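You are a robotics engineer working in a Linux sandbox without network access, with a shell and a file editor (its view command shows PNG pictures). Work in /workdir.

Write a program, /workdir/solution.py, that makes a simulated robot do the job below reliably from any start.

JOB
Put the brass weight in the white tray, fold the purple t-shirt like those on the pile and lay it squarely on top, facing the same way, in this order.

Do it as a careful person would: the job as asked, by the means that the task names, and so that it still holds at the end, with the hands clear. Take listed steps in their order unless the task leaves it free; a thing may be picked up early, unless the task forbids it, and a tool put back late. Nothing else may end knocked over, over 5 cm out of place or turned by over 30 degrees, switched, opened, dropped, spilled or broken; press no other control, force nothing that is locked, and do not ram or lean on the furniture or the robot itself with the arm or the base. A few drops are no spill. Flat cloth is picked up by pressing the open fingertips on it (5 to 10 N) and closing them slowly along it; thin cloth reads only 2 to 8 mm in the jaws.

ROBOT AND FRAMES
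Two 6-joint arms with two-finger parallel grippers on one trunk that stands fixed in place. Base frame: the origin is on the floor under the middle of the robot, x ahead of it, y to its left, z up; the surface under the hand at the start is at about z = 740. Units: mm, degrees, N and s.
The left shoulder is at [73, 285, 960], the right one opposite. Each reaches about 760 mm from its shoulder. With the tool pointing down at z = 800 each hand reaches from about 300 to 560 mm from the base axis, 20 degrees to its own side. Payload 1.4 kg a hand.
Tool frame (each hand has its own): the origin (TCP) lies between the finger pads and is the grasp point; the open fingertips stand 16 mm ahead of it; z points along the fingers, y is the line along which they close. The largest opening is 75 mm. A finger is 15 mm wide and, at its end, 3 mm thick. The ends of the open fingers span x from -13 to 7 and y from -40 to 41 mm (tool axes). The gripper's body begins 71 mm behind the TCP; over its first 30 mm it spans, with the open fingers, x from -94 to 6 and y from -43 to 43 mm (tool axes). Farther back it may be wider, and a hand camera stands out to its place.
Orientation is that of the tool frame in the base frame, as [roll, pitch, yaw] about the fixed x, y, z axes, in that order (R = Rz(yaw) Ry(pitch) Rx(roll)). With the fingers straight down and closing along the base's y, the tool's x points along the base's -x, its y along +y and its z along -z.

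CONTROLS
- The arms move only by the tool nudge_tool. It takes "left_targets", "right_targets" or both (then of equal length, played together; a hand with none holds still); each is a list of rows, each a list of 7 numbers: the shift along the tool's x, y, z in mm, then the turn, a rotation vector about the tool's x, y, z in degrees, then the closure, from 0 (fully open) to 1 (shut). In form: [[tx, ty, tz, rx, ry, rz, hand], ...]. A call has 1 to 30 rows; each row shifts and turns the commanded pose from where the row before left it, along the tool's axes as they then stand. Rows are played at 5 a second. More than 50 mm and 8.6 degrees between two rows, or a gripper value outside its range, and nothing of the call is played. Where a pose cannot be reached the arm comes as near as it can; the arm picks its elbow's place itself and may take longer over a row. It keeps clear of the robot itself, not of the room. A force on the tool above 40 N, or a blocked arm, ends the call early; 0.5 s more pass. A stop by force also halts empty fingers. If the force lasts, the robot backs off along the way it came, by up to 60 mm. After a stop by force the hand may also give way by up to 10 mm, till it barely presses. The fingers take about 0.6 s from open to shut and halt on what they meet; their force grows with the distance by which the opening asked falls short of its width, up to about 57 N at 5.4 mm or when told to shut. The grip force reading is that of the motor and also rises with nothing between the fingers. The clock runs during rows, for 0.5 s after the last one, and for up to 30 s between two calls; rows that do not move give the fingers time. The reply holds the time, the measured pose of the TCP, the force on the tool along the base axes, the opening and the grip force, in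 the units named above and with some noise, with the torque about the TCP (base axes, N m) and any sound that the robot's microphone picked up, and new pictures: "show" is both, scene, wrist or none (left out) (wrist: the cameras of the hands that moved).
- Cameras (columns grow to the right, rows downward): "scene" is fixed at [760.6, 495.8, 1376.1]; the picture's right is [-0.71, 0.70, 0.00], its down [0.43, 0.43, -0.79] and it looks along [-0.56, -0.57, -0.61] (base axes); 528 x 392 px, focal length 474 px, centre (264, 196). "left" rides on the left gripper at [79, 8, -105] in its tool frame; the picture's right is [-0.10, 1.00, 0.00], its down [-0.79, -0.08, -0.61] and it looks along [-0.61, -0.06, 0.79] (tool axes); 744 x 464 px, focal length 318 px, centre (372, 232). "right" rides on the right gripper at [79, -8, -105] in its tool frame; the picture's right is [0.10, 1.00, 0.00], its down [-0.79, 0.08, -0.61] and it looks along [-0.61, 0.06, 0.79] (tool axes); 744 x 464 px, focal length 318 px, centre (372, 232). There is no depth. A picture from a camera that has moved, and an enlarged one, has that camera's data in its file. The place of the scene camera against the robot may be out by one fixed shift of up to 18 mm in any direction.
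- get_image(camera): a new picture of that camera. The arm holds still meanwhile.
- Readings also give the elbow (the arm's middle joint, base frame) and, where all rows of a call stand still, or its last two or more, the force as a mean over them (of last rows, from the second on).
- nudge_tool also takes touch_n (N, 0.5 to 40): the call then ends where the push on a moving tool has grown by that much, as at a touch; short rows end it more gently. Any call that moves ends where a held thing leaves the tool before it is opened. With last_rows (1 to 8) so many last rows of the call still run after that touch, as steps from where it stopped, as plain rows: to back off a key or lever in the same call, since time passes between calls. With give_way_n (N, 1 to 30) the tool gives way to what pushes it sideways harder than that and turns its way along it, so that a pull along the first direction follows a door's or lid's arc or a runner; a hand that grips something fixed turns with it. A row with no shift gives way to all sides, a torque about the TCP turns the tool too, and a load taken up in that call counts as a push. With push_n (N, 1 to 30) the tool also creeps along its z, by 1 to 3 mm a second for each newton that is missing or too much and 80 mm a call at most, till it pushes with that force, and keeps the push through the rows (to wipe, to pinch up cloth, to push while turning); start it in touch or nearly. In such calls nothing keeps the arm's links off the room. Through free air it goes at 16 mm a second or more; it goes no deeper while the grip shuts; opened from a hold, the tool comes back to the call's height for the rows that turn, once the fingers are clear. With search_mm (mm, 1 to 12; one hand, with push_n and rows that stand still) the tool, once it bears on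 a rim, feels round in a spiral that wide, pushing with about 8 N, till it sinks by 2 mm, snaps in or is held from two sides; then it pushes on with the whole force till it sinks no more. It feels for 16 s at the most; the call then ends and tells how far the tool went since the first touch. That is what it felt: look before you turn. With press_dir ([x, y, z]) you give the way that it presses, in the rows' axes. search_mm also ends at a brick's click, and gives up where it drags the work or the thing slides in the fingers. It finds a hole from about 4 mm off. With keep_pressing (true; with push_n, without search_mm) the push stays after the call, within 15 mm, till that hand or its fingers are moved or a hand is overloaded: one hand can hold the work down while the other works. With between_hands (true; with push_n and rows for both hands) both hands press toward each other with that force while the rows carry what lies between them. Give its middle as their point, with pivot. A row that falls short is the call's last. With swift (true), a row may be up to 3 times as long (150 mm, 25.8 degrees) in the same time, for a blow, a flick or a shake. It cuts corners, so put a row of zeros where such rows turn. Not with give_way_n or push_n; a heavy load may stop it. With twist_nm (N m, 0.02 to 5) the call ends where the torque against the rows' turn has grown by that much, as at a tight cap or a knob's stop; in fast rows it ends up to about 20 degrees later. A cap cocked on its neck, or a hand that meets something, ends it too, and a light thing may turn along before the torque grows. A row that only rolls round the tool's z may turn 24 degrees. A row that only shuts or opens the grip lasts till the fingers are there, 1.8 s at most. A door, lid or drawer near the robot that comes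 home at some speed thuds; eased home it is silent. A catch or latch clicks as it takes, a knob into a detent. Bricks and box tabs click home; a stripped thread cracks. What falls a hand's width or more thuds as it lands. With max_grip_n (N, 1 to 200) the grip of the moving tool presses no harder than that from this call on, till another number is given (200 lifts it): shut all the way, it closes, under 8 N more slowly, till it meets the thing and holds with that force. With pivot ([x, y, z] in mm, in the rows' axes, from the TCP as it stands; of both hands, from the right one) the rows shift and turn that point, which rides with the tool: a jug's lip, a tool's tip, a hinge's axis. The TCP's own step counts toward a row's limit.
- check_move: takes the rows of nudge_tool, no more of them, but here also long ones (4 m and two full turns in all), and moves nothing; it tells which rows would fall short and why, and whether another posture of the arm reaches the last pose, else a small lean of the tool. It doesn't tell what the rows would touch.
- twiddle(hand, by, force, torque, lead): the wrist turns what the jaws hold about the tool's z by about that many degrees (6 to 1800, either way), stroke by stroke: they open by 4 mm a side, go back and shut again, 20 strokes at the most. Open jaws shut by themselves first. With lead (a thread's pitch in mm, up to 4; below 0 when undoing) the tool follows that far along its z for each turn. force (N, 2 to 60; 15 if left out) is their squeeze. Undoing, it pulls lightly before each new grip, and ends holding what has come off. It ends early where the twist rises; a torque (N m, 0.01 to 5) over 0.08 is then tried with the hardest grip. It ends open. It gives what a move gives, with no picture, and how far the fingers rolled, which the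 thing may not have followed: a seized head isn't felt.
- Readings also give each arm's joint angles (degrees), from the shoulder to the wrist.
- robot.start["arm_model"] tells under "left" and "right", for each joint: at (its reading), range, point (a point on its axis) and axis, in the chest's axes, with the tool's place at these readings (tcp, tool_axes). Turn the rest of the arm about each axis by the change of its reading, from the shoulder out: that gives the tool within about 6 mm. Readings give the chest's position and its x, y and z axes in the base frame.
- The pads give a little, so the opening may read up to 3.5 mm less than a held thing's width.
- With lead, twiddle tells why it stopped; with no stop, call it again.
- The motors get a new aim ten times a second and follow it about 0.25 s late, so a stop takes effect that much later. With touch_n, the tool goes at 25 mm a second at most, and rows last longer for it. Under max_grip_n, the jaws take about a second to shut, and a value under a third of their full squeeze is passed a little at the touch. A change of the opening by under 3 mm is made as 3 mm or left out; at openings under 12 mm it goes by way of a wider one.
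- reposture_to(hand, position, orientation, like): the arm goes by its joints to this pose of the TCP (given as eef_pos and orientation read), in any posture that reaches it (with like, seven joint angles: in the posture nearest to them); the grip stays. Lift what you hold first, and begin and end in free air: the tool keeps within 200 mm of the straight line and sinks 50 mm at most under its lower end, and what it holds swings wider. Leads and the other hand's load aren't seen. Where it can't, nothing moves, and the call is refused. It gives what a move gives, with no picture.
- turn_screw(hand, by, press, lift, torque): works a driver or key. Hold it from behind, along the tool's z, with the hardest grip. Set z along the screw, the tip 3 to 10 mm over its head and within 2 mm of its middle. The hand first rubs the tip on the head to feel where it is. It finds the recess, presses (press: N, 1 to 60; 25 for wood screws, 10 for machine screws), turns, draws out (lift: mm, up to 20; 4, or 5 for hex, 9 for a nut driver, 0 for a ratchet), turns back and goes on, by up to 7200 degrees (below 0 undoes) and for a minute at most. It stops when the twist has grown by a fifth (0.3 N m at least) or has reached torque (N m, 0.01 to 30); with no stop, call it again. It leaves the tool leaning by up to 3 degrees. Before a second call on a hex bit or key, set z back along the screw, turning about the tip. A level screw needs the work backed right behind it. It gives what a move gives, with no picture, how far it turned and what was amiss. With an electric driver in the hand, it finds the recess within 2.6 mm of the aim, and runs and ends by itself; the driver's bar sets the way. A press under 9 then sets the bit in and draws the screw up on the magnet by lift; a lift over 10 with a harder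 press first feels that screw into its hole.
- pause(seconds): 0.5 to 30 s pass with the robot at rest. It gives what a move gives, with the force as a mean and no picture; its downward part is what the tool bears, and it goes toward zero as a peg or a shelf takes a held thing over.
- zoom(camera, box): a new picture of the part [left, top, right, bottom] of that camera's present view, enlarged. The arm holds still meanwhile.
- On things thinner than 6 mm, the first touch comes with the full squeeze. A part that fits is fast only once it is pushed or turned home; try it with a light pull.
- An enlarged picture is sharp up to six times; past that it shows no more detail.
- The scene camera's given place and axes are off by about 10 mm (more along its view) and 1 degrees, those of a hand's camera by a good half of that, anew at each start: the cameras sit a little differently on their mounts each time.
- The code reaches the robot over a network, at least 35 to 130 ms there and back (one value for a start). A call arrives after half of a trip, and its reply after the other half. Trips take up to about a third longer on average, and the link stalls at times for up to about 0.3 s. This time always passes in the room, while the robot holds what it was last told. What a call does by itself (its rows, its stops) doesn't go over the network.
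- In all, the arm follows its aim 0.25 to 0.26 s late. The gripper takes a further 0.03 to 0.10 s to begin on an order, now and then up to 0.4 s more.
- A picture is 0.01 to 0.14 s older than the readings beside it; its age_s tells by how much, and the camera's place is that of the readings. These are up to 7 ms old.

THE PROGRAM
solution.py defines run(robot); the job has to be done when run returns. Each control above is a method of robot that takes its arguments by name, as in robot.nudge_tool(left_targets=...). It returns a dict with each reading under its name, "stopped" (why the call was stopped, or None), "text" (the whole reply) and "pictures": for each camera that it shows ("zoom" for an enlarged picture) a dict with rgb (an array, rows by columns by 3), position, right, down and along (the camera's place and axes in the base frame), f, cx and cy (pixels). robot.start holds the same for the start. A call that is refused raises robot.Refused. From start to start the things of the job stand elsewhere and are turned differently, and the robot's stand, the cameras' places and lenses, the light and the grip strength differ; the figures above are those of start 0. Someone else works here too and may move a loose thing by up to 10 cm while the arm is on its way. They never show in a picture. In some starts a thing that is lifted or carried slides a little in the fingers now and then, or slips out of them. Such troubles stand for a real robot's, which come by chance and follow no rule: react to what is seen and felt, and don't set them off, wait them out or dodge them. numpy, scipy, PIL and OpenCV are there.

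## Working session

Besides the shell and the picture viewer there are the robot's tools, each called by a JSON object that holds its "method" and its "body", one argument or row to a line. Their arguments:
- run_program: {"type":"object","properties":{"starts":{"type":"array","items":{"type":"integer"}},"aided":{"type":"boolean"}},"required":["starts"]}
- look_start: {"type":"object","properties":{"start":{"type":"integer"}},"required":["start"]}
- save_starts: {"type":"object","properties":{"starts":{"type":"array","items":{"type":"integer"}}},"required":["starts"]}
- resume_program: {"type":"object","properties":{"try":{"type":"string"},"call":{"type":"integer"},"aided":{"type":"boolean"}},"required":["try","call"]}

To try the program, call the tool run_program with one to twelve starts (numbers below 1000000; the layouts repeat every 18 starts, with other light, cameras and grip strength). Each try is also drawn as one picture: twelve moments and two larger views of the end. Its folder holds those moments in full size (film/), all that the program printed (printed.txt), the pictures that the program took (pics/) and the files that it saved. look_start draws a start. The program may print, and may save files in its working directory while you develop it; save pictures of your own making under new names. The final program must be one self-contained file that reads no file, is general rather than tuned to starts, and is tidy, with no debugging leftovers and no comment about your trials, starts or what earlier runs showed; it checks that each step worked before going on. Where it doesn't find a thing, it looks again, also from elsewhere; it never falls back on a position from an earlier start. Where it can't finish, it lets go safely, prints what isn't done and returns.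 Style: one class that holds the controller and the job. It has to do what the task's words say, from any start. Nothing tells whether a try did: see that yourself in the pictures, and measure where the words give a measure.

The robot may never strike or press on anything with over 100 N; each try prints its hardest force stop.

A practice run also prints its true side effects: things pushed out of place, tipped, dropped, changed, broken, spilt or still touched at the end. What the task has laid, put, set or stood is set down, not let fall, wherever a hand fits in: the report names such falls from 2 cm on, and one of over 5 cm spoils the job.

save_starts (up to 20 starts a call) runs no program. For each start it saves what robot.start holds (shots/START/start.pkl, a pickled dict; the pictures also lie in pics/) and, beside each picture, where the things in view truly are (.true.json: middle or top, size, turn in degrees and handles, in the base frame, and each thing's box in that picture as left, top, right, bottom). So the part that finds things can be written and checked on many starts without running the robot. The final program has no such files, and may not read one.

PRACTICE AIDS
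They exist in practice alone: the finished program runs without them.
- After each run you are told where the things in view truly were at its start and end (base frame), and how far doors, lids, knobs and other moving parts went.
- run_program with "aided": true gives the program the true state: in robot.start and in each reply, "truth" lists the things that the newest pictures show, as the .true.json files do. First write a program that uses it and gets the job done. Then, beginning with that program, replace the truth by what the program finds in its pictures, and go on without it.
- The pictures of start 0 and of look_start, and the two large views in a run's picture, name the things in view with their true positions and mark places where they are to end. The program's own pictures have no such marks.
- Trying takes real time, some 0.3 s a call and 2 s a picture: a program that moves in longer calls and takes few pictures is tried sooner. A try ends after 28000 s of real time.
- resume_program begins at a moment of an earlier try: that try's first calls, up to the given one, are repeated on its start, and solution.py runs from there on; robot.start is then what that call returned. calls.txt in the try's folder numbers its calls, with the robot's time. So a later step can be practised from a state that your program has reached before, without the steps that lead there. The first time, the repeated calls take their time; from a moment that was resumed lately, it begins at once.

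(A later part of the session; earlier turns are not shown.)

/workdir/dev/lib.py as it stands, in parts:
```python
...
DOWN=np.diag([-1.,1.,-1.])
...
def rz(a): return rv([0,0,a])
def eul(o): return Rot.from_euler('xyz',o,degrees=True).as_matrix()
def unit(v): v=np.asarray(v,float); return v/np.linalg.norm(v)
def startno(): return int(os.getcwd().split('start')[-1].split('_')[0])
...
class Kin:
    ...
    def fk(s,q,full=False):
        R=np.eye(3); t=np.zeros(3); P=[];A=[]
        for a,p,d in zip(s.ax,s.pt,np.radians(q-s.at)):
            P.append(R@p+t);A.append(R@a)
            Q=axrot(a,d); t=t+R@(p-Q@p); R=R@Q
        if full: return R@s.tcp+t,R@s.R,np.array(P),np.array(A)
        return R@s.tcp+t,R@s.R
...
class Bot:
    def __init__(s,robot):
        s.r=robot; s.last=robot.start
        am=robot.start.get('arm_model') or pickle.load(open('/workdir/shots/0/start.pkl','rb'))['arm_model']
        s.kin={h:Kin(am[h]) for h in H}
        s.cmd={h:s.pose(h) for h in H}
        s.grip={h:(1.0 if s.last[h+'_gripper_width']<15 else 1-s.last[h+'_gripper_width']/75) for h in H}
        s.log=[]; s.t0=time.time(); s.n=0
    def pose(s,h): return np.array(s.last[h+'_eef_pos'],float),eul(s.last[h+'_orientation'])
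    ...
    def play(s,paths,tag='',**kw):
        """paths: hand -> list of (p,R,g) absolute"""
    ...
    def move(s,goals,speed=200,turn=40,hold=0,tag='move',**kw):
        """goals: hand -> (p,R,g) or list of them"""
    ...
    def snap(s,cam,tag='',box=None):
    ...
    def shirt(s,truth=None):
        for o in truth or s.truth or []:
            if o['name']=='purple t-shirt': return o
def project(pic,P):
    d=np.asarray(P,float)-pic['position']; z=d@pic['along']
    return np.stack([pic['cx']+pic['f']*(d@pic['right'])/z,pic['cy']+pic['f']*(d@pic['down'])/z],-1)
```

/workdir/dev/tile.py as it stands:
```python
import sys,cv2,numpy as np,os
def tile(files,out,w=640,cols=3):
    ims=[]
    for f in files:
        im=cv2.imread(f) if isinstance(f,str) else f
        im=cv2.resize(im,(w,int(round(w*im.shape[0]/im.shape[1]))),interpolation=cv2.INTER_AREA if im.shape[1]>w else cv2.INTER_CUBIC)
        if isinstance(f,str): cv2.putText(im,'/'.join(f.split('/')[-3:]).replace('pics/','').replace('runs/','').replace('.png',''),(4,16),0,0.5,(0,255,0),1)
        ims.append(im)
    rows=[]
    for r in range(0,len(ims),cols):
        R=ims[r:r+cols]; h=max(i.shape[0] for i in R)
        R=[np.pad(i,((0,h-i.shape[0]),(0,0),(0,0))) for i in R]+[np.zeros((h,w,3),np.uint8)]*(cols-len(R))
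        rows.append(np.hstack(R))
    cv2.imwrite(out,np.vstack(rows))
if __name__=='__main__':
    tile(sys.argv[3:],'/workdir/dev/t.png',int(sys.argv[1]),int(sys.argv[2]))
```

View /workdir/dev/t.png

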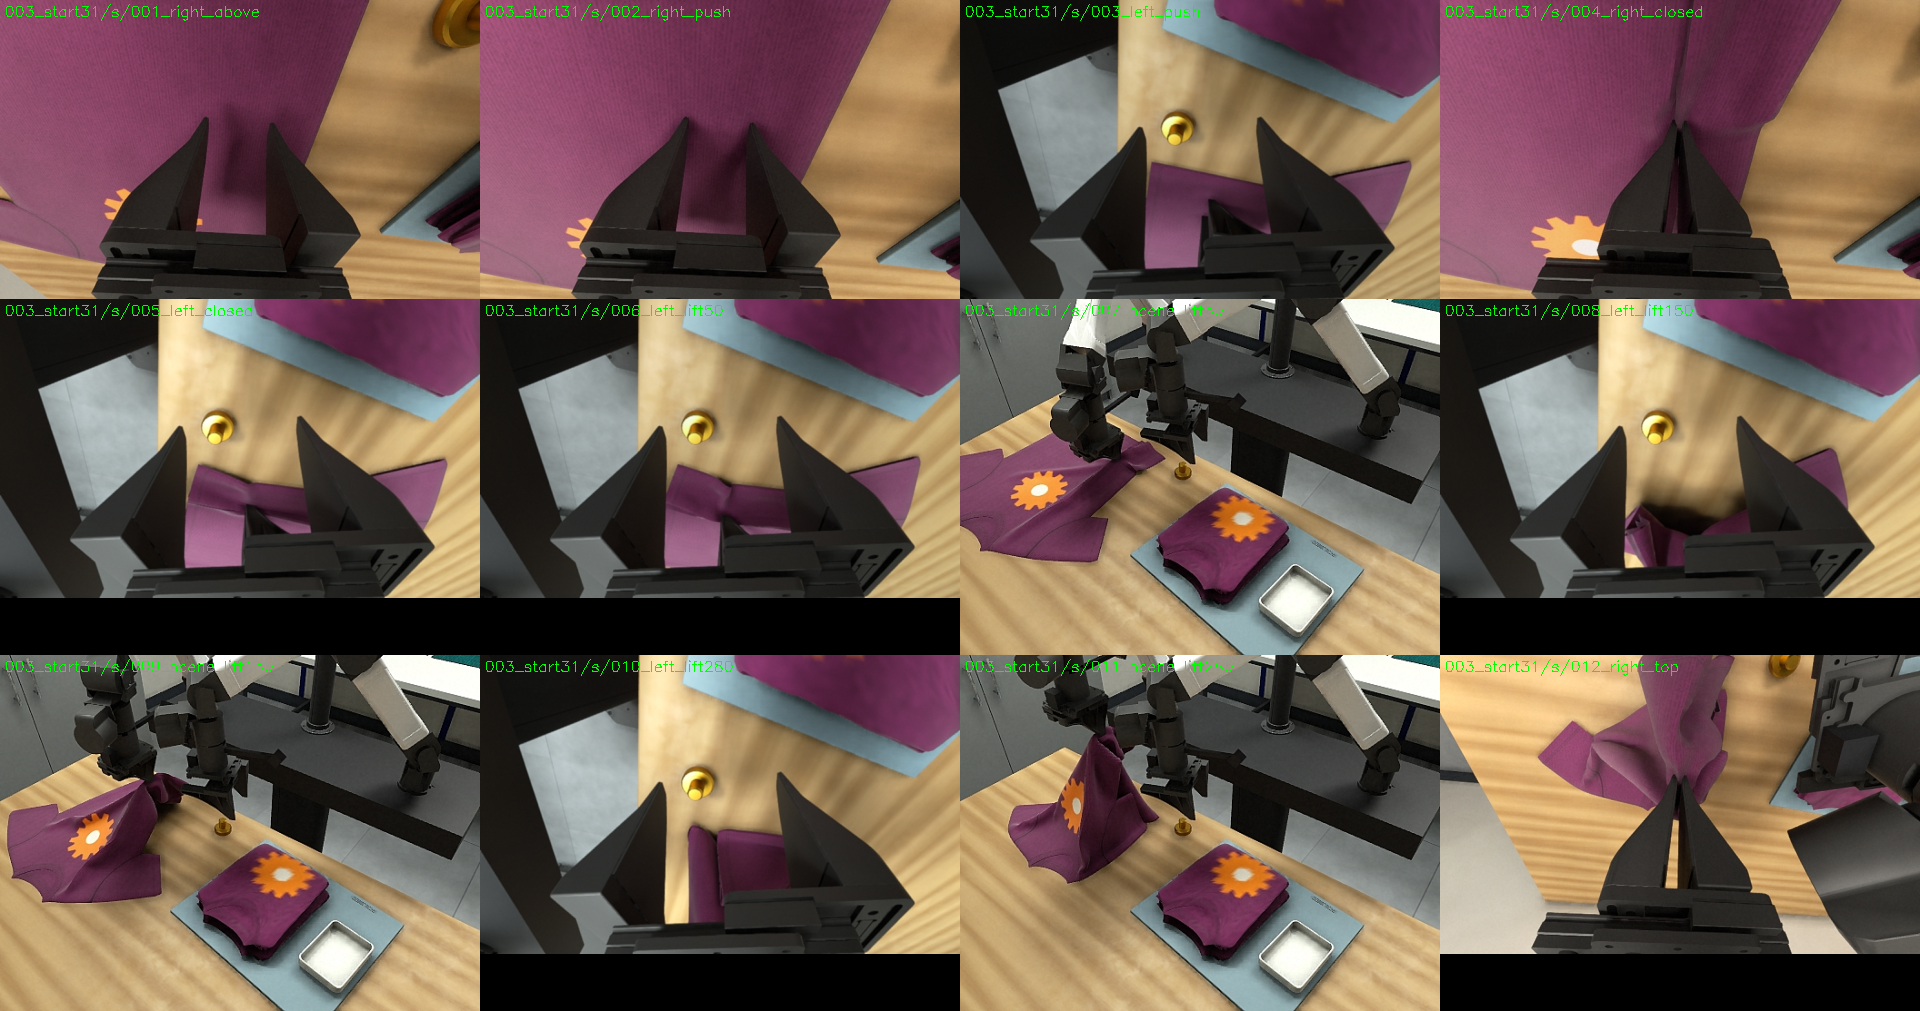

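```bash
cd /workdir && python3 dev/tile.py 640 3 runs/003_start{49,67,85}/s/009*.png runs/003_start{49,67,85}/s/011*.png runs/003_start{49,67,85}/s/012*.png
python3 - <<'E'
import sys; sys.path.insert(0,'/workdir/dev')
from lib import *
np.set_printoptions(precision=1,suppress=True,linewidth=200)
for i in range(18):
    s=pickle.load(open(f'/workdir/shots/{i}/start.pkl','rb'))
    p=s['pictures']
    out=[]
    for h in H:
        R=eul(s[h+'_orientation']); c=p[h]
        out+= [np.array(s[h+'_eef_pos']).round(), R.T@(c['position']-s[h+'_eef_pos']), c['f']]
    print(i,p['scene']['position'].round(),p['scene']['f'],p['scene']['rgb'].shape[:2],*out)
k=Kin(s['arm_model']['right'])
for q in ([0,0,90,0,90,0],[0,90,2,0,90,0],[0,0,90,88,90,0]):
    p,R,P,A=k.fk(np.array(q,float),True); print(q,p,R[:,2]); print(P.T)
E
```

```text
0 [ 761.  496. 1376.] 474.1 (392, 528) [274.  16. 954.] [  79.2    6.8 -104.2] 318.5 [ 355. -284.  952.] [  78.8   -7.7 -104.4] 318.5
1 [ 684. -218. 1551.] 502.9 (392, 528) [314. 117. 953.] [  78.     7.  -104.4] 318.5 [ 296. -156.  985.] [  79.1   -7.5 -104.4] 318.5
2 [ 810. -381. 1405.] 461.7 (392, 528) [326.  71. 954.] [  78.8    6.  -104.1] 318.5 [ 287. -270. 1014.] [  79.    -7.8 -104.2] 318.5
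3 [ 869.  153. 1532.] 415.2 (392, 528) [275.  14. 954.] [  78.4    7.1 -104.6] 318.5 [ 259. -297.  990.] [  79.1   -7.5 -104.7] 318.5
4 [ 856.  134. 1587.] 427.1 (392, 528) [268.  50. 954.] [  78.6    6.7 -104.2] 318.5 [ 310. -244. 1020.] [  79.3   -7.5 -104.7] 318.5
5 [ 957. -245. 1379.] 453.4 (392, 528) [ 293.  157. 1001.] [  77.4    7.9 -104.5] 318.5 [ 319. -107.  976.] [  79.6   -7.7 -104.5] 318.5
6 [ 839.  335. 1431.] 450.0 (392, 528) [272. -11. 955.] [  80.6    8.3 -104.2] 318.5 [ 287. -309.  952.] [  79.2   -7.9 -104.6] 318.5
7 [ 668.  490. 1451.] 460.8 (392, 528) [269.  53. 953.] [  78.     8.7 -104.5] 318.5 [ 280. -184. 1007.] [  79.5   -7.9 -104.4] 318.5
8 [ 843. -188. 1478.] 486.5 (392, 528) [318. 108. 954.] [  78.2    8.2 -104.3] 318.5 [ 292. -166.  995.] [  79.4   -7.6 -104.9] 318.5
9 [ 485.  546. 1475.] 431.6 (392, 528) [268.  49. 953.] [  78.     6.6 -104.4] 318.5 [ 334. -269.  952.] [  79.3   -7.5 -104.7] 318.5
10 [ 789.  751. 1695.] 538.5 (392, 528) [269.  51. 953.] [  79.6    6.3 -104.6] 318.5 [ 298. -260.  952.] [  79.    -7.5 -105. ] 318.5
11 [ 871. -302. 1507.] 428.6 (392, 528) [271.  44. 975.] [  80.4    7.7 -104.6] 318.5 [ 326. -223.  952.] [  79.    -7.6 -104.5] 318.5
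12 [ 831.  190. 1570.] 447.8 (392, 528) [322.  93. 954.] [  80.7    8.1 -104.5] 318.5 [ 381. -213.  952.] [  79.1   -8.1 -104.6] 318.5
13 [ 888.  -25. 1517.] 445.1 (392, 528) [309. 130. 953.] [  80.6    7.2 -104.3] 318.5 [ 382. -223.  952.] [  78.9   -7.9 -104.4] 318.5
14 [ 712.  376. 1496.] 452.2 (392, 528) [270.  56. 953.] [  77.7    8.3 -104.2] 318.5 [ 300. -296.  952.] [  79.5   -7.6 -104.7] 318.5
15 [ 885. -221. 1496.] 494.4 (392, 528) [274.  -4. 954.] [  77.7    8.8 -104.7] 318.5 [ 305. -249. 1030.] [  79.4   -7.9 -104.4] 318.5
16 [ 757.  150. 1554.] 415.3 (392, 528) [272.  38. 986.] [  77.8    8.4 -104.4] 318.5 [ 352. -393.  952.] [  80.3   -7.9 -104.1] 318.5
17 [ 841.  106. 1514.] 462.0 (392, 528) [327.  80. 954.] [  78.5    7.1 -104.4] 318.5 [ 321. -232.  952.] [  79.4   -7.5 -104.4] 318.5
[0, 0, 90, 0, 90, 0] [ 565.4 -300.  1239.9] [ 1. -0. -0.]
[[  60.    80.    80.1  325.1  399.1  434.4]
 [-300.  -300.  -300.  -300.  -300.  -300. ]
 [ 919.1  960.  1224.  1284.  1323.5 1283.9]]
[0, 90, 2, 0, 90, 0] [ 829.5 -300.   958.9] [ 1. -0. -0.]
[[  60.    80.   344.   590.9  666.3  700.2]
 [-300.  -300.  -300.  -300.  -300.  -300. ]
 [ 919.1  960.   959.9 1011.3 1048.2 1007.5]]
[0, 0, 90, 88, 90, 0] [ 289.4 -300.  1042.3] [ 0. -0. -1.]
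[[  60.    80.    80.1  325.1  367.1  328.8]
 [-300.  -300.  -300.  -300.  -300.  -300. ]
 [ 919.1  960.  1224.  1284.  1211.4 1174.8]]
```

View /workdir/dev/t.png

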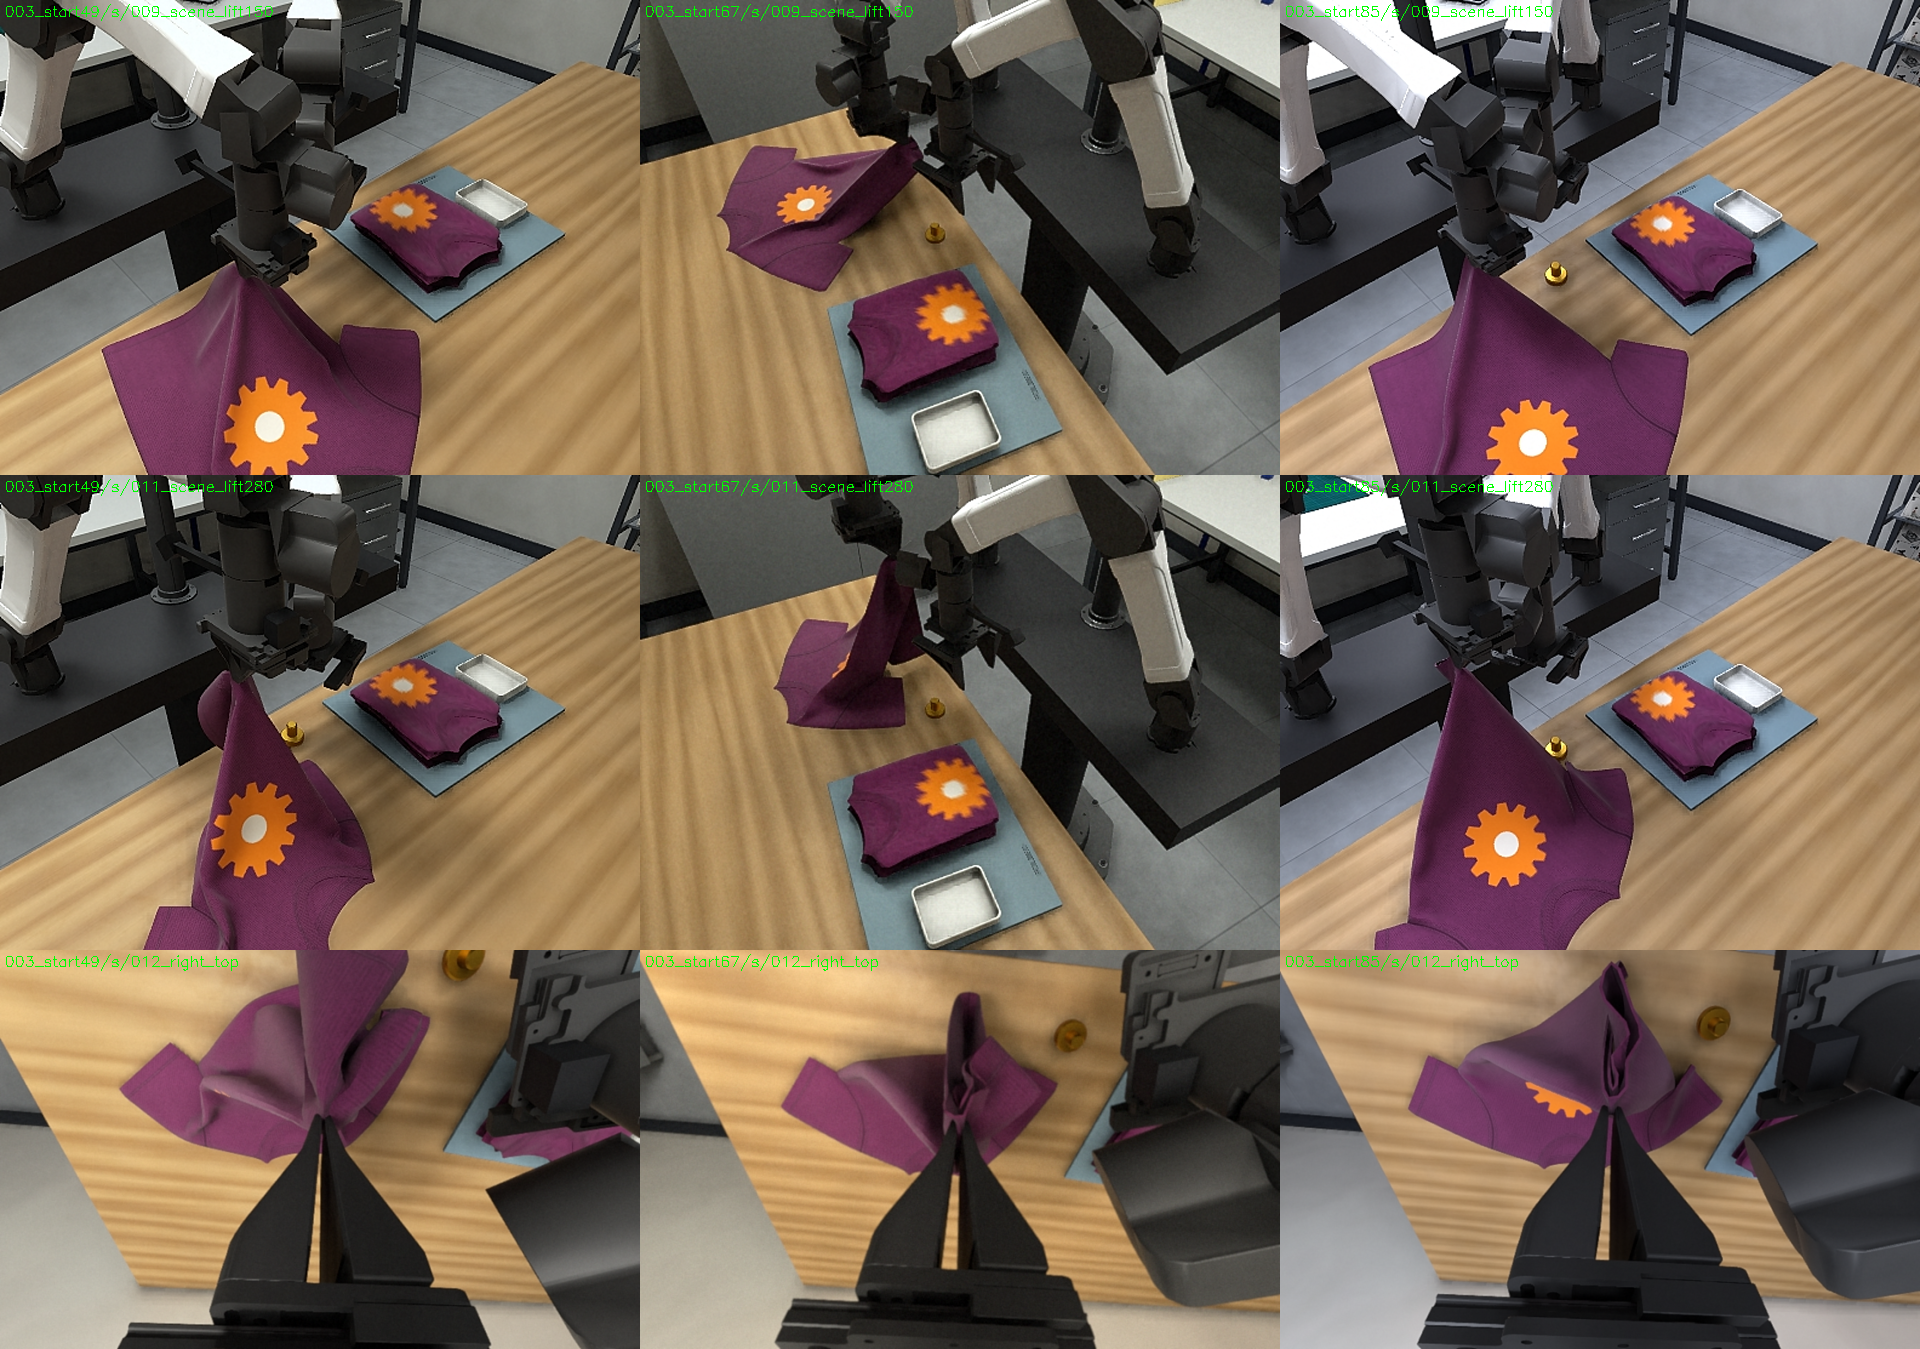

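```bash
cd /workdir && which gcc cc g++ clang; python3 -c "import cv2,scipy,numpy;print(cv2.__version__,scipy.__version__,numpy.__version__)"; python3 -c "import matplotlib" ; free -g | head -2; cat >> dev/lib.py <<'E'
def topview(pic,x0,x1,y0,y1,z=742,res=1.0):
    """rows: x from x1 (top) to x0; cols: y from y1 (left) to y0"""
    X,Y=np.meshgrid(np.arange(x1,x0,-res),np.arange(y1,y0,-res),indexing='ij')
    P=np.stack([X,Y,X*0+z],-1); uv=project(pic,P).astype(np.float32)
    uv[(P-pic['position'])@pic['along']<10]=-10
    return cv2.remap(pic['rgb'],uv[...,0]-.5,uv[...,1]-.5,cv2.INTER_LINEAR)
E
python3 - <<'E'
import sys,json; sys.path.insert(0,'/workdir/dev')
from lib import *
from tile import tile
ims=[]
for i,c in [(10,'scene'),(9,'scene'),(4,'scene'),(3,'right'),(4,'right'),(11,'right'),(3,'left'),(4,'left'),(12,'left')]:
    s=pickle.load(open(f'/workdir/shots/{i}/start.pkl','rb'))
    T=json.load(open(f'/workdir/shots/{i}/pics/000_scene.true.json'))['things']
    sh=[o for o in T if o['name']=='purple t-shirt'][0]; xh=sh['corners'][0][0]; yc=sh['centre'][1]
    im=topview(s['pictures'][c],xh-150,xh+750,yc-400,yc+700,res=2)[:,:,::-1].copy()
    f=lambda p:(int((yc+700-p[1])/2),int((xh+750-p[0])/2))
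    for p in sh['corners']+[sh['neck']]: cv2.circle(im,f(p),2,(0,255,0),-1)
    bo=[o for o in T if 'board' in o['name']][0]
    for a in(-1,1):
        for b in(-1,1): cv2.circle(im,f(bo['centre']+rz(bo['yaw'])@[a*170,b*140,0]),2,(0,0,255),-1)
    cv2.line(im,f([xh-50,yc-300]),f([xh-50,yc+700]),(255,0,0));cv2.line(im,f([xh-50,yc-300]),f([xh+750,yc-300]),(255,0,0))
    cv2.putText(im,f'{i} {c}',(5,20),0,.6,(0,255,0)); ims.append(im)
tile(ims,'/workdir/dev/t.png',550,3)
E
```

```text
4.12.0 1.16.1 2.3.5
               total        used        free      shared  buff/cache   available
Mem:               3           0           3           0           0           3which: no gcc in (/usr/local/sbin:/usr/local/bin:/usr/sbin:/usr/bin:/sbin:/bin)
which: no cc in (/usr/local/sbin:/usr/local/bin:/usr/sbin:/usr/bin:/sbin:/bin)
which: no g++ in (/usr/local/sbin:/usr/local/bin:/usr/sbin:/usr/bin:/sbin:/bin)
which: no clang in (/usr/local/sbin:/usr/local/bin:/usr/sbin:/usr/bin:/sbin:/bin)
Traceback (most recent call last):
  File "<string>", line 1, in <module>
    import matplotlib
ModuleNotFoundError: No module named 'matplotlib'
```

View /workdir/dev/t.png

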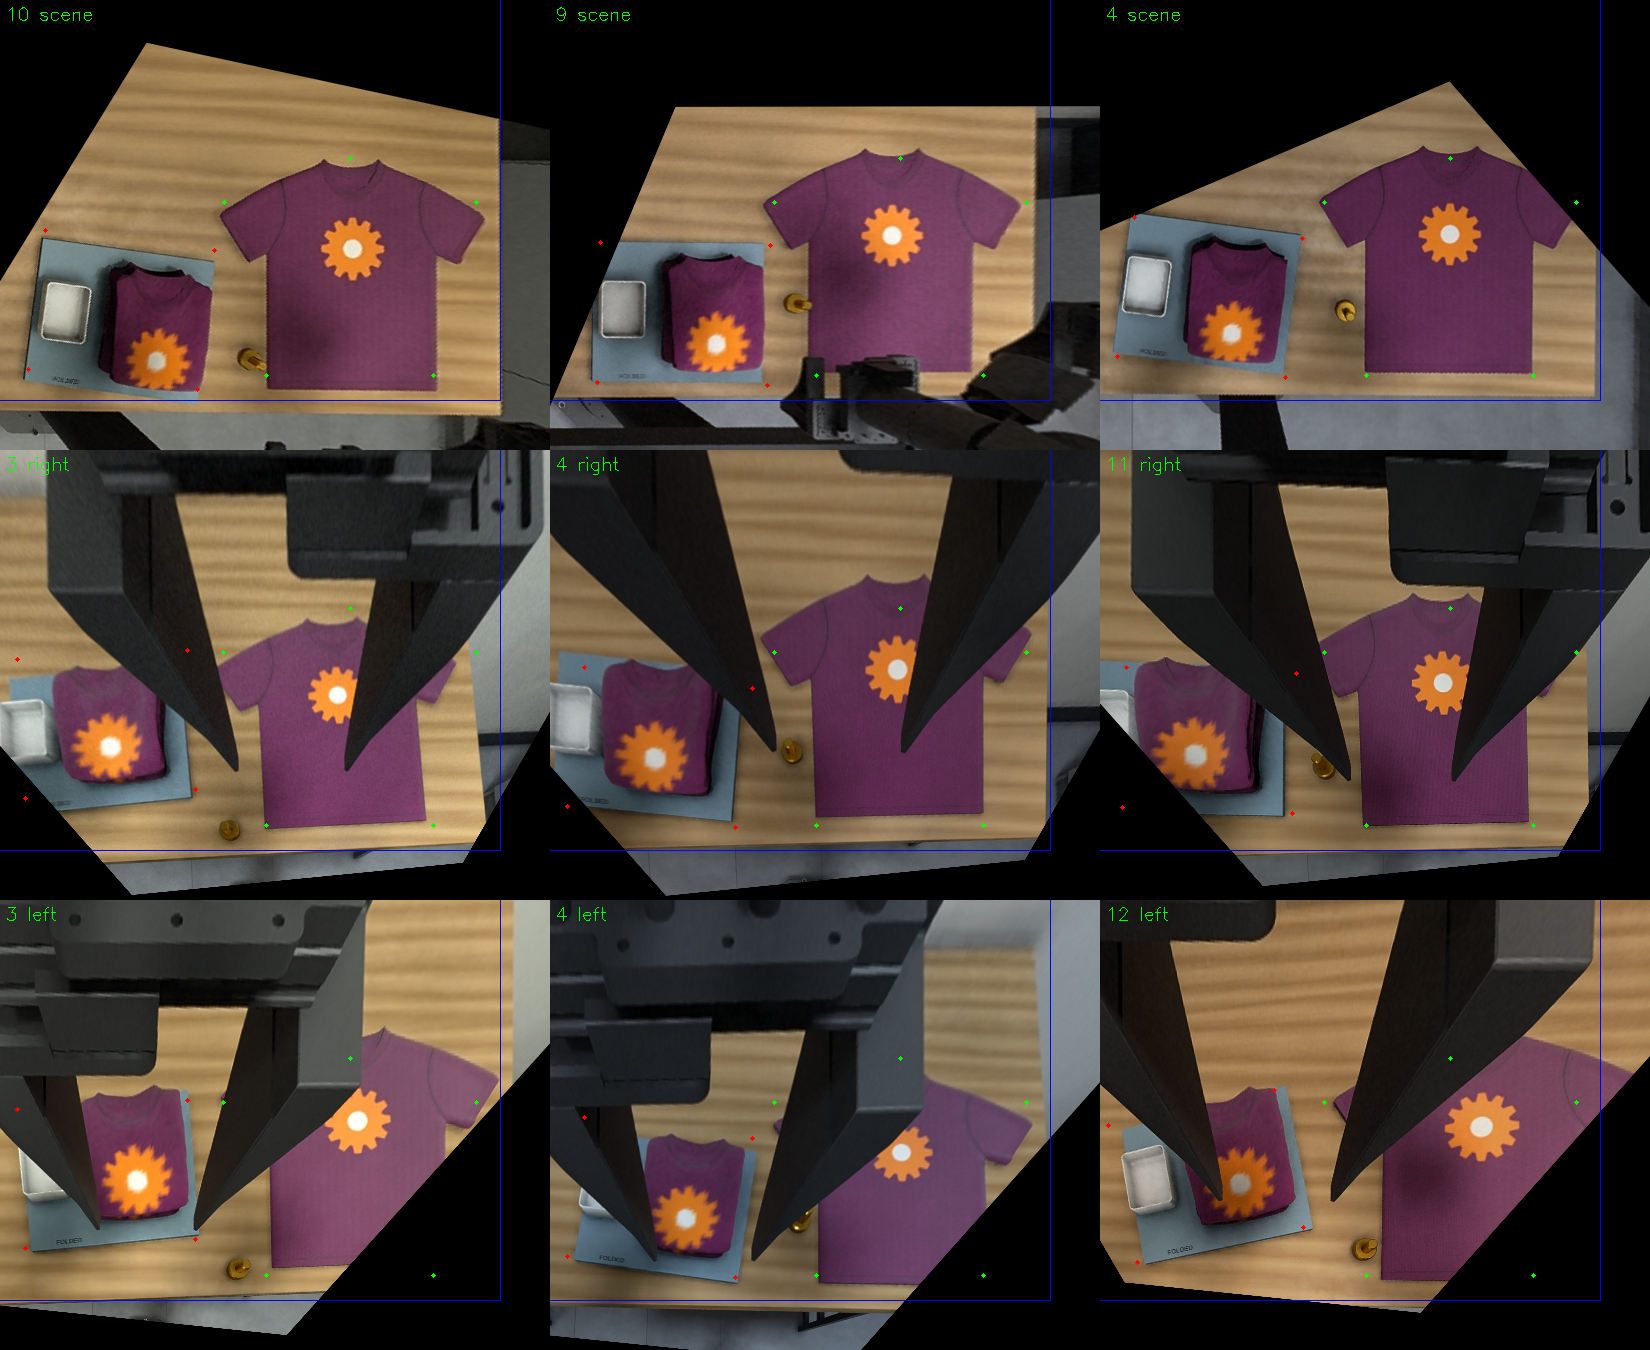

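```bash
cd /workdir && python3 - <<'E'
s=open('dev/lib.py').read()
s=s.replace("else 1-s.last[h+'_gripper_width']/75)","else max(0,1-s.last[h+'_gripper_width']/75))")
s+='''
BASE={'left':np.array([60,300,960.]),'right':np.array([60,-300,960.])}
def aik(h,p,R):
    """vectorised; returns q2..q6 and the margin to the limits (deg)"""
    x,z=R[...,0],R[...,2]
    W=p-166.3*z-44*x-BASE[h]
    az=np.arctan2(W[...,1],W[...,0]); c,s_=np.cos(az),np.sin(az)
    zr=z[...,0]*c+z[...,1]*s_; zn=-z[...,0]*s_+z[...,1]*c
    pit=np.arctan2(-z[...,2],zr)
    r=np.hypot(W[...,0],W[...,1])-20-74*np.cos(pit); hh=W[...,2]+74*np.sin(pit)
    d=np.hypot(r,hh); a,b=264,252.24
    el=np.degrees(np.arccos(np.clip((d*d-a*a-b*b)/(2*a*b),-1,1)))
    q2=np.degrees(np.arctan2(r,hh)-np.arccos(np.clip((d*d+a*a-b*b)/(2*a*d),-1,1)))
    q3=el+13.76; q4=np.degrees(pit)-(q2+q3-90); q5=np.degrees(np.arcsin(np.clip(zn,-1,1)))
    x0=np.stack([-np.sin(pit)*c,-np.sin(pit)*s_,-np.cos(pit)],-1)
    q6=np.degrees(np.arctan2((np.cross(x0,x)*z).sum(-1),(x0*x).sum(-1)))
    m=np.min([(514-d),175-q3,88-abs(q4),88-abs(q5),118-abs(q6),118-q2,q2+88],axis=0)
    return np.stack([np.degrees(az),q2,q3,q4,q5,q6],-1),m
TIP=12.
def tool(yaw,a=0,b=0):
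    """a: fingers lean along the yaw direction, b: to its left"""
    e=np.stack(np.broadcast_arrays(yaw,b,-np.asarray(a)),-1).astype(float)
    return Rot.from_euler('ZXY',e.reshape(-1,3),degrees=True).as_matrix().reshape(e.shape[:-1]+(3,3))@DOWN
def lean(h,tip,yaw,ar=(-30,50),br=(-50,50),a0=0,b0=0,wb=1,need=6):
    A,B=np.meshgrid(np.arange(ar[0],ar[1]+.1,2.5),np.arange(br[0],br[1]+.1,2.5)); A=A.ravel();B=B.ravel()
    R=tool(yaw,A,B); q,m=aik(h,tip-TIP*R[...,2],R)
    i=np.argmin((A-a0)**2+wb*(B-b0)**2+1000*np.maximum(need-m,0))
    return tip-TIP*R[i][:,2],R[i],(A[i],B[i],round(m[i],1))
def thing(T,name): return [o for o in T if o['name']==name and 'centre' in o]
def tolog():
    import sys; sys.stdout=open('log.txt','w',buffering=1); np.set_printoptions(precision=1,suppress=True,linewidth=200,legacy='1.25')
'''
open('dev/lib.py','w').write(s)
E
python3 - <<'E'
import sys,json; sys.path.insert(0,'/workdir/dev')
from lib import *
np.set_printoptions(precision=1,suppress=True,linewidth=200,legacy='1.25')
s=pickle.load(open(f'/workdir/shots/0/start.pkl','rb'))
for h in H:
    k=Kin(s['arm_model'][h])
    for q in ([10,30,80,40,60,30],[-20,60,50,10,120,-70]):
        print(h,q,aik(h,*k.fk(np.array(q,float))))
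for i in range(18):
    T=json.load(open(f'/workdir/shots/{i}/pics/000_scene.true.json'))['things']
    sh=thing(T,'purple t-shirt')[0]; xh=sh['corners'][0][0]; yc=sh['centre'][1]
    pl=max(thing(T,'folded purple t-shirt'),key=lambda o:o['centre'][2]); py=pl['yaw']+90; d=rz(py)[:,0]; pc=np.array(pl['centre']);pc[2]=790
    A=np.array
    print(i,xh,yc,'hem',lean('left',A([xh+15,yc+90,744]),0,(-30,30),(0,0))[2],'endL',lean('left',A([xh+155,yc+215,750]),-90,(-30,30),(0,0))[2],'endR',lean('right',A([xh+155,yc-185,750]),-90,(-30,30),(0,0))[2],
      'topL',lean('left',A([xh+155,yc+215,1100]),-90)[2],'topR',lean('right',A([xh+155,yc-185,1100]),-90)[2],'revR',lean('right',A([xh-30,yc-185,920]),-90)[2],
      'far',lean('right',pc+d*110+[0,0,225],py,(0,80),(-40,40))[2],'near',lean('right',pc-d*110+[0,0,25],py,(0,40),(-40,40))[2])
E
```

```text
left [10, 30, 80, 40, 60, 30] (array([-10.,  30.,  80.,  40., -30., -30.]), 48.005883034280025)
left [-20, 60, 50, 10, 120, -70] (array([20. , 60. , 50.1, 10. , 30. , 70. ]), 23.430294860307697)
right [10, 30, 80, 40, 60, 30] (array([10., 30., 80., 40., 30., 30.]), 48.00283970420188)
right [-20, 60, 50, 10, 120, -70] (array([-20.,  60.,  50.,  10., -30., -70.]), 23.366791419248557)
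0 248.0 -355.0 hem (30.0, 0.0, -41.1) endL (20.0, 0.0, 9.6) endR (0.0, 0.0, 41.1) topL (35.0, 32.5, 9.4) topR (17.5, 20.0, 6.6) revR (0.0, 0.0, 22.2) far (27.5, 27.5, 9.2) near (0.0, 0.0, 29.4)
1 198.0 -255.0 hem (0.0, 0.0, 27.5) endL (0.0, 0.0, 32.9) endR (0.0, 0.0, 56.4) topL (22.5, 20.0, 7.4) topR (10.0, 20.0, 6.3) revR (0.0, 0.0, 22.3) far (45.0, 35.0, 6.0) near (2.5, 2.5, 10.0)
2 248.0 -305.0 hem (30.0, 0.0, 7.9) endL (10.0, 0.0, 12.9) endR (0.0, 0.0, 46.4) topL (30.0, 27.5, 9.0) topR (10.0, 22.5, 6.9) revR (0.0, 0.0, 23.5) far (27.5, 25.0, 6.6) near (0.0, 0.0, 29.3)
3 298.0 -405.0 hem (30.0, 0.0, -101.1) endL (30.0, 0.0, -27.0) endR (0.0, 0.0, 16.4) topL (42.5, 42.5, 6.4) topR (15.0, 30.0, 6.5) revR (0.0, 0.0, 16.7) far (50.0, 22.5, 9.0) near (0.0, 0.0, 18.0)
4 348.0 -355.0 hem (30.0, 0.0, -68.6) endL (30.0, 0.0, -30.3) endR (0.0, 0.0, 6.0) topL (37.5, 45.0, 7.4) topR (17.5, 30.0, 6.9) revR (0.0, 0.0, 17.8) far (40.0, 37.5, 7.0) near (2.5, 2.5, 6.5)
5 348.0 -205.0 hem (7.5, 0.0, 12.2) endL (12.5, 0.0, 8.9) endR (0.0, 0.0, 37.6) topL (22.5, 32.5, 6.0) topR (10.0, 25.0, 6.5) revR (0.0, 0.0, 23.3) far (80.0, 40.0, -9.3) near (15.0, 22.5, 7.4)
6 248.0 -355.0 hem (30.0, 0.0, -41.1) endL (20.0, 0.0, 9.6) endR (0.0, 0.0, 41.1) topL (35.0, 32.5, 9.4) topR (17.5, 20.0, 6.6) revR (0.0, 0.0, 22.2) far (42.5, 27.5, 6.9) near (0.0, 0.0, 19.8)
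7 198.0 -255.0 hem (0.0, 0.0, 27.5) endL (0.0, 0.0, 32.9) endR (0.0, 0.0, 56.4) topL (22.5, 20.0, 7.4) topR (10.0, 20.0, 6.3) revR (0.0, 0.0, 22.3) far (30.0, 30.0, 8.9) near (0.0, 0.0, 18.8)
8 248.0 -255.0 hem (0.0, 0.0, 6.2) endL (0.0, 0.0, 17.3) endR (0.0, 0.0, 50.4) topL (25.0, 22.5, 6.3) topR (5.0, 22.5, 6.0) revR (0.0, 0.0, 23.3) far (37.5, 40.0, 7.9) near (2.5, 10.0, 7.8)
9 248.0 -305.0 hem (30.0, 0.0, 7.9) endL (10.0, 0.0, 12.9) endR (0.0, 0.0, 46.4) topL (30.0, 27.5, 9.0) topR (10.0, 22.5, 6.9) revR (0.0, 0.0, 23.5) far (32.5, 17.5, 6.1) near (0.0, 0.0, 30.2)
10 298.0 -305.0 hem (30.0, 0.0, -5.0) endL (20.0, 0.0, 9.9) endR (0.0, 0.0, 38.7) topL (32.5, 32.5, 8.5) topR (10.0, 25.0, 7.0) revR (0.0, 0.0, 22.7) far (27.5, 35.0, 6.2) near (0.0, 0.0, 16.2)
11 348.0 -305.0 hem (30.0, 0.0, -22.1) endL (30.0, 0.0, -0.6) endR (0.0, 0.0, 28.0) topL (32.5, 40.0, 7.3) topR (12.5, 27.5, 6.2) revR (0.0, 0.0, 20.8) far (55.0, 40.0, 6.4) near (10.0, 10.0, 9.8)
12 298.0 -255.0 hem (12.5, 0.0, 8.7) endL (10.0, 0.0, 12.6) endR (0.0, 0.0, 43.2) topL (25.0, 30.0, 6.4) topR (5.0, 25.0, 7.3) revR (0.0, 0.0, 23.5) far (77.5, 40.0, 6.7) near (15.0, 12.5, 6.2)
13 298.0 -255.0 hem (12.5, 0.0, 8.7) endL (10.0, 0.0, 12.6) endR (0.0, 0.0, 43.2) topL (25.0, 30.0, 6.4) topR (5.0, 25.0, 7.3) revR (0.0, 0.0, 23.5) far (47.5, 40.0, 10.0) near (7.5, 12.5, 8.8)
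14 248.0 -355.0 hem (30.0, 0.0, -41.1) endL (20.0, 0.0, 9.6) endR (0.0, 0.0, 41.1) topL (35.0, 32.5, 9.4) topR (17.5, 20.0, 6.6) revR (0.0, 0.0, 22.2) far (45.0, 22.5, 7.8) near (0.0, 0.0, 22.8)
15 298.0 -355.0 hem (30.0, 0.0, -52.9) endL (30.0, 0.0, 7.7) endR (0.0, 0.0, 32.5) topL (37.5, 37.5, 9.4) topR (15.0, 25.0, 6.6) revR (0.0, 0.0, 20.5) far (37.5, 20.0, 8.4) near (0.0, 0.0, 30.1)
16 248.0 -355.0 hem (30.0, 0.0, -41.1) endL (20.0, 0.0, 9.6) endR (0.0, 0.0, 41.1) topL (35.0, 32.5, 9.4) topR (17.5, 20.0, 6.6) revR (0.0, 0.0, 22.2) far (22.5, 22.5, 8.5) near (0.0, 0.0, 30.2)
17 248.0 -255.0 hem (0.0, 0.0, 6.2) endL (0.0, 0.0, 17.3) endR (0.0, 0.0, 50.4) topL (25.0, 22.5, 6.3) topR (5.0, 22.5, 6.0) revR (0.0, 0.0, 23.3) far (20.0, 37.5, 6.7) near (0.0, 2.5, 9.8)
```

```bash
cd /workdir && cat > dev/exp.py <<'E'
from lib import *
A=np.array; Z=A([0,0,1.])
class Exp(Bot):
    def centre(s,h,p,R,g=None,tag='above'):
        """go there; returns the command offset that cancels the sag"""
        s.move({h:(p,R,g)},tag=tag)
        e=p-s.pose(h)[0]; e[2]=0
        return e
    def weight(s,T):
        w=A(thing(T,'brass weight')[0]['centre']); t=A(thing(T,'white tray')[0]['centre']); h='left'
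        az=lambda p:np.degrees(np.arctan2(p[1]-300,p[0]-60))
        p,R,(a,_,m)=lean(h,A([w[0],w[1],760]),az(w),(0,30),(0,0))
        s.move({h:[(p+120*Z,R,.3),(p+45*Z,R,.3)]})
        s.snap(h,'weight'); w=A(thing(s.truth,'brass weight')[0]['centre'])
        p,R,(a,_,m)=lean(h,A([w[0],w[1],760]),az(w),(0,30),(0,0))
        s.move({h:[(p+45*Z,R),(p-2*Z,R)]},speed=100)
        s.move({h:(None,None,1)},max_grip_n=30,hold=1)
        p2,R2,_=lean(h,A([t[0],t[1],772]),az(t),(a,a),(0,0))
        s.move({h:[(p+110*Z,R),(p2+100*Z,R2),(p2+30*Z,R2)]}); s.snap(h,'tray')
        s.move({h:(p2-6*Z,R2)},speed=60); s.move({h:(None,None,.5)},max_grip_n=200)
        s.move({h:(p2+120*Z,R2)})
    def pinch(s,h,xy,yaw,op,z=740,depth=14,ar=(0,30),step=6):
        p,R,info=lean(h,A([xy[0],xy[1],z+4]),yaw,ar,(0,0)); g=1-op/75; print('pinch',h,xy,yaw,info)
        s.move({h:[(p+80*Z,R,g),(p+20*Z,R,g)]},tag='above'); s.snap(h,'above')
        e=p-s.pose(h)[0]; e[2]=0; p=p+e
        ws=list(np.arange(op-step,11.9,-step))+[0,0,0]
        s.play({h:[(p+k*Z,R,g) for k in (8,-4,-depth,-depth)]+[(p-(depth+.3*(i%2))*Z,R,1-w/75) for i,w in enumerate(ws,1)]},'close')
        s.snap(h,'pinched')
        return p+TIP*R[:,2]
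    def line(s,pts,**kw):
        """pts: (centre, yaw, length)"""
        G={'left':[],'right':[]}
        for c,yaw,D in pts:
            d=rz(yaw)[:,0]*D/2
            for h,sg in (('left',-1),('right',1)):
                p,R,info=lean(h,A(c)+sg*d,yaw); G[h].append((p,R))
                if info[2]<3: print('tight',h,c,info)
        return s.move(G,**kw)
    def look(s,tag,cams=('scene',)):
        sh=None
        for c in cams:
            s.snap(c,tag); sh=s.shirt() or sh
        print(tag,sh and {k:(np.array(v).astype(int).tolist() if k!='lies_open' else v) for k,v in sh.items() if k!='name'})
        return sh
E
cat > solution.py <<'E'
import sys; sys.path.insert(0,'/workdir/dev')
from exp import *
def run(robot):
    tolog(); b=Exp(robot); v=startno()//18; T=robot.start['truth']
    hr=[140,160,180][v%3]; extra=[30,70][v//3%2]; bulge=[0,25][v//6%2]; op2=[40,70][v%2]
    print('variant',hr,extra,bulge,op2)
    sh=b.shirt(T); xh=sh['corners'][0][0]; yc=sh['centre'][1]; u=90
    b.weight(T)
    b.move({'right':([330,-420,930],DOWN),'left':([260,0,880],rz(-20)@DOWN)})
    pl=b.pinch('left',[xh+16,yc+u],0,30)
    hold=A([240,-30,800.]); yaw=np.degrees(np.arctan2(yc+u-hold[1],xh+415-hold[0]))
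    b.move({'left':[lean('left',pl+30*Z,0)[:2],lean('left',hold,yaw)[:2]],'right':[(None,),([420,-330,900],DOWN)]},speed=150)
    sh=b.look('drag',('scene','right'))
    n=A(sh['neck']); r=A(sh['own_corners'][2])-n
    sy=np.degrees(np.arctan2(r[1],r[0])-np.arctan2(-252,-88)); ps=n+rz(sy)@[-20,u,0]
    pr=b.pinch('right',ps,sy,30)
    D=400; d=pr-hold; yaw=np.degrees(np.arctan2(d[1],d[0])); c=(pr+hold)/2
    xr=xh-45; ys=yc+15; x1=xr+hr+extra
    b.line([([c[0],c[1],830],yaw,D-5),([(c[0]+xr+220)/2,(c[1]+ys)/2,980],(yaw-90)/2,D),([xr+220,ys,1110],-90,D)],tag='top',hold=2)
    b.look('top',('scene','left','right'))
    b.line([([xr+110,ys,(1110+740+hr)/2+10],-90,D),([xr,ys,740+hr],-90,D)],speed=150,tag='rev')
    b.look('rev',('scene','left','right'))
    b.line([([xr+(x1-xr)*t+bulge*4*t*(1-t)*.7,ys,752+(hr-12)*(1-t)+bulge*4*t*(1-t)*.7],-90,D) for t in (.25,.5,.75,1)],speed=150,tag='laid')
    b.look('laid',('scene','left','right'))
    b.move({h:(None,None,.6) for h in H},tag='open')
    b.move({'left':[(b.cmd['left'][0]+[0,10,60],),([xh+60,yc+300,940],tool(-90,0,10),0)],'right':[(b.cmd['right'][0]+[0,-10,60],),([xh+90,ys-20,1000],tool(0,0),0)]})
    sh=b.look('strip',('scene','left','right'))
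    hm=A(sh['own_corners'][:2]).mean(0); n=A(sh['neck']); d=unit((n-hm)*[1,1,0]); yaw=np.degrees(np.arctan2(d[1],d[0]))
    pm=b.pinch('right',hm+d*222,yaw+90,op2)
    pile=max(thing(T,'folded purple t-shirt'),key=lambda o:o['centre'][2]); py=pile['yaw']+90; d=rz(py)[:,0]; pc=A(pile['centre']);pc[2]=790
    b.move({'right':lean('right',pm+100*Z,yaw+90)[:2]},speed=150); b.look('half1',('scene','left'))
    b.move({'right':lean('right',pm+300*Z,yaw+90)[:2]},speed=150); b.look('half2',('scene','left','right'))
    b.move({'left':[([250,300,1000],tool(-45,10,10)),([pc[0]-30,pc[1]+300,930],tool(-75,0,0))]})
    f=lambda t,z,**k:lean('right',pc+d*t+z*Z,py+90,(-30,50),(-70,30),**k)[:2]
    b.move({'right':f(115,250)},hold=2); b.look('over',('scene','left'))
    b.move({'right':f(10,130)},speed=150); b.look('mid',('scene','left'))
    b.move({'right':f(-110,20,b0=-30)},speed=150); b.look('down',('scene','left'))
    b.move({'right':(None,None,.6)},tag='open')
    p,R=b.cmd['right']; b.move({'right':[(p-50*R[:,2],R),lean('right',pc-d*60+170*Z,30)[:2]+(0,)]})
    b.look('end',('scene','left','right'))
E
```

```text
(no output)
```

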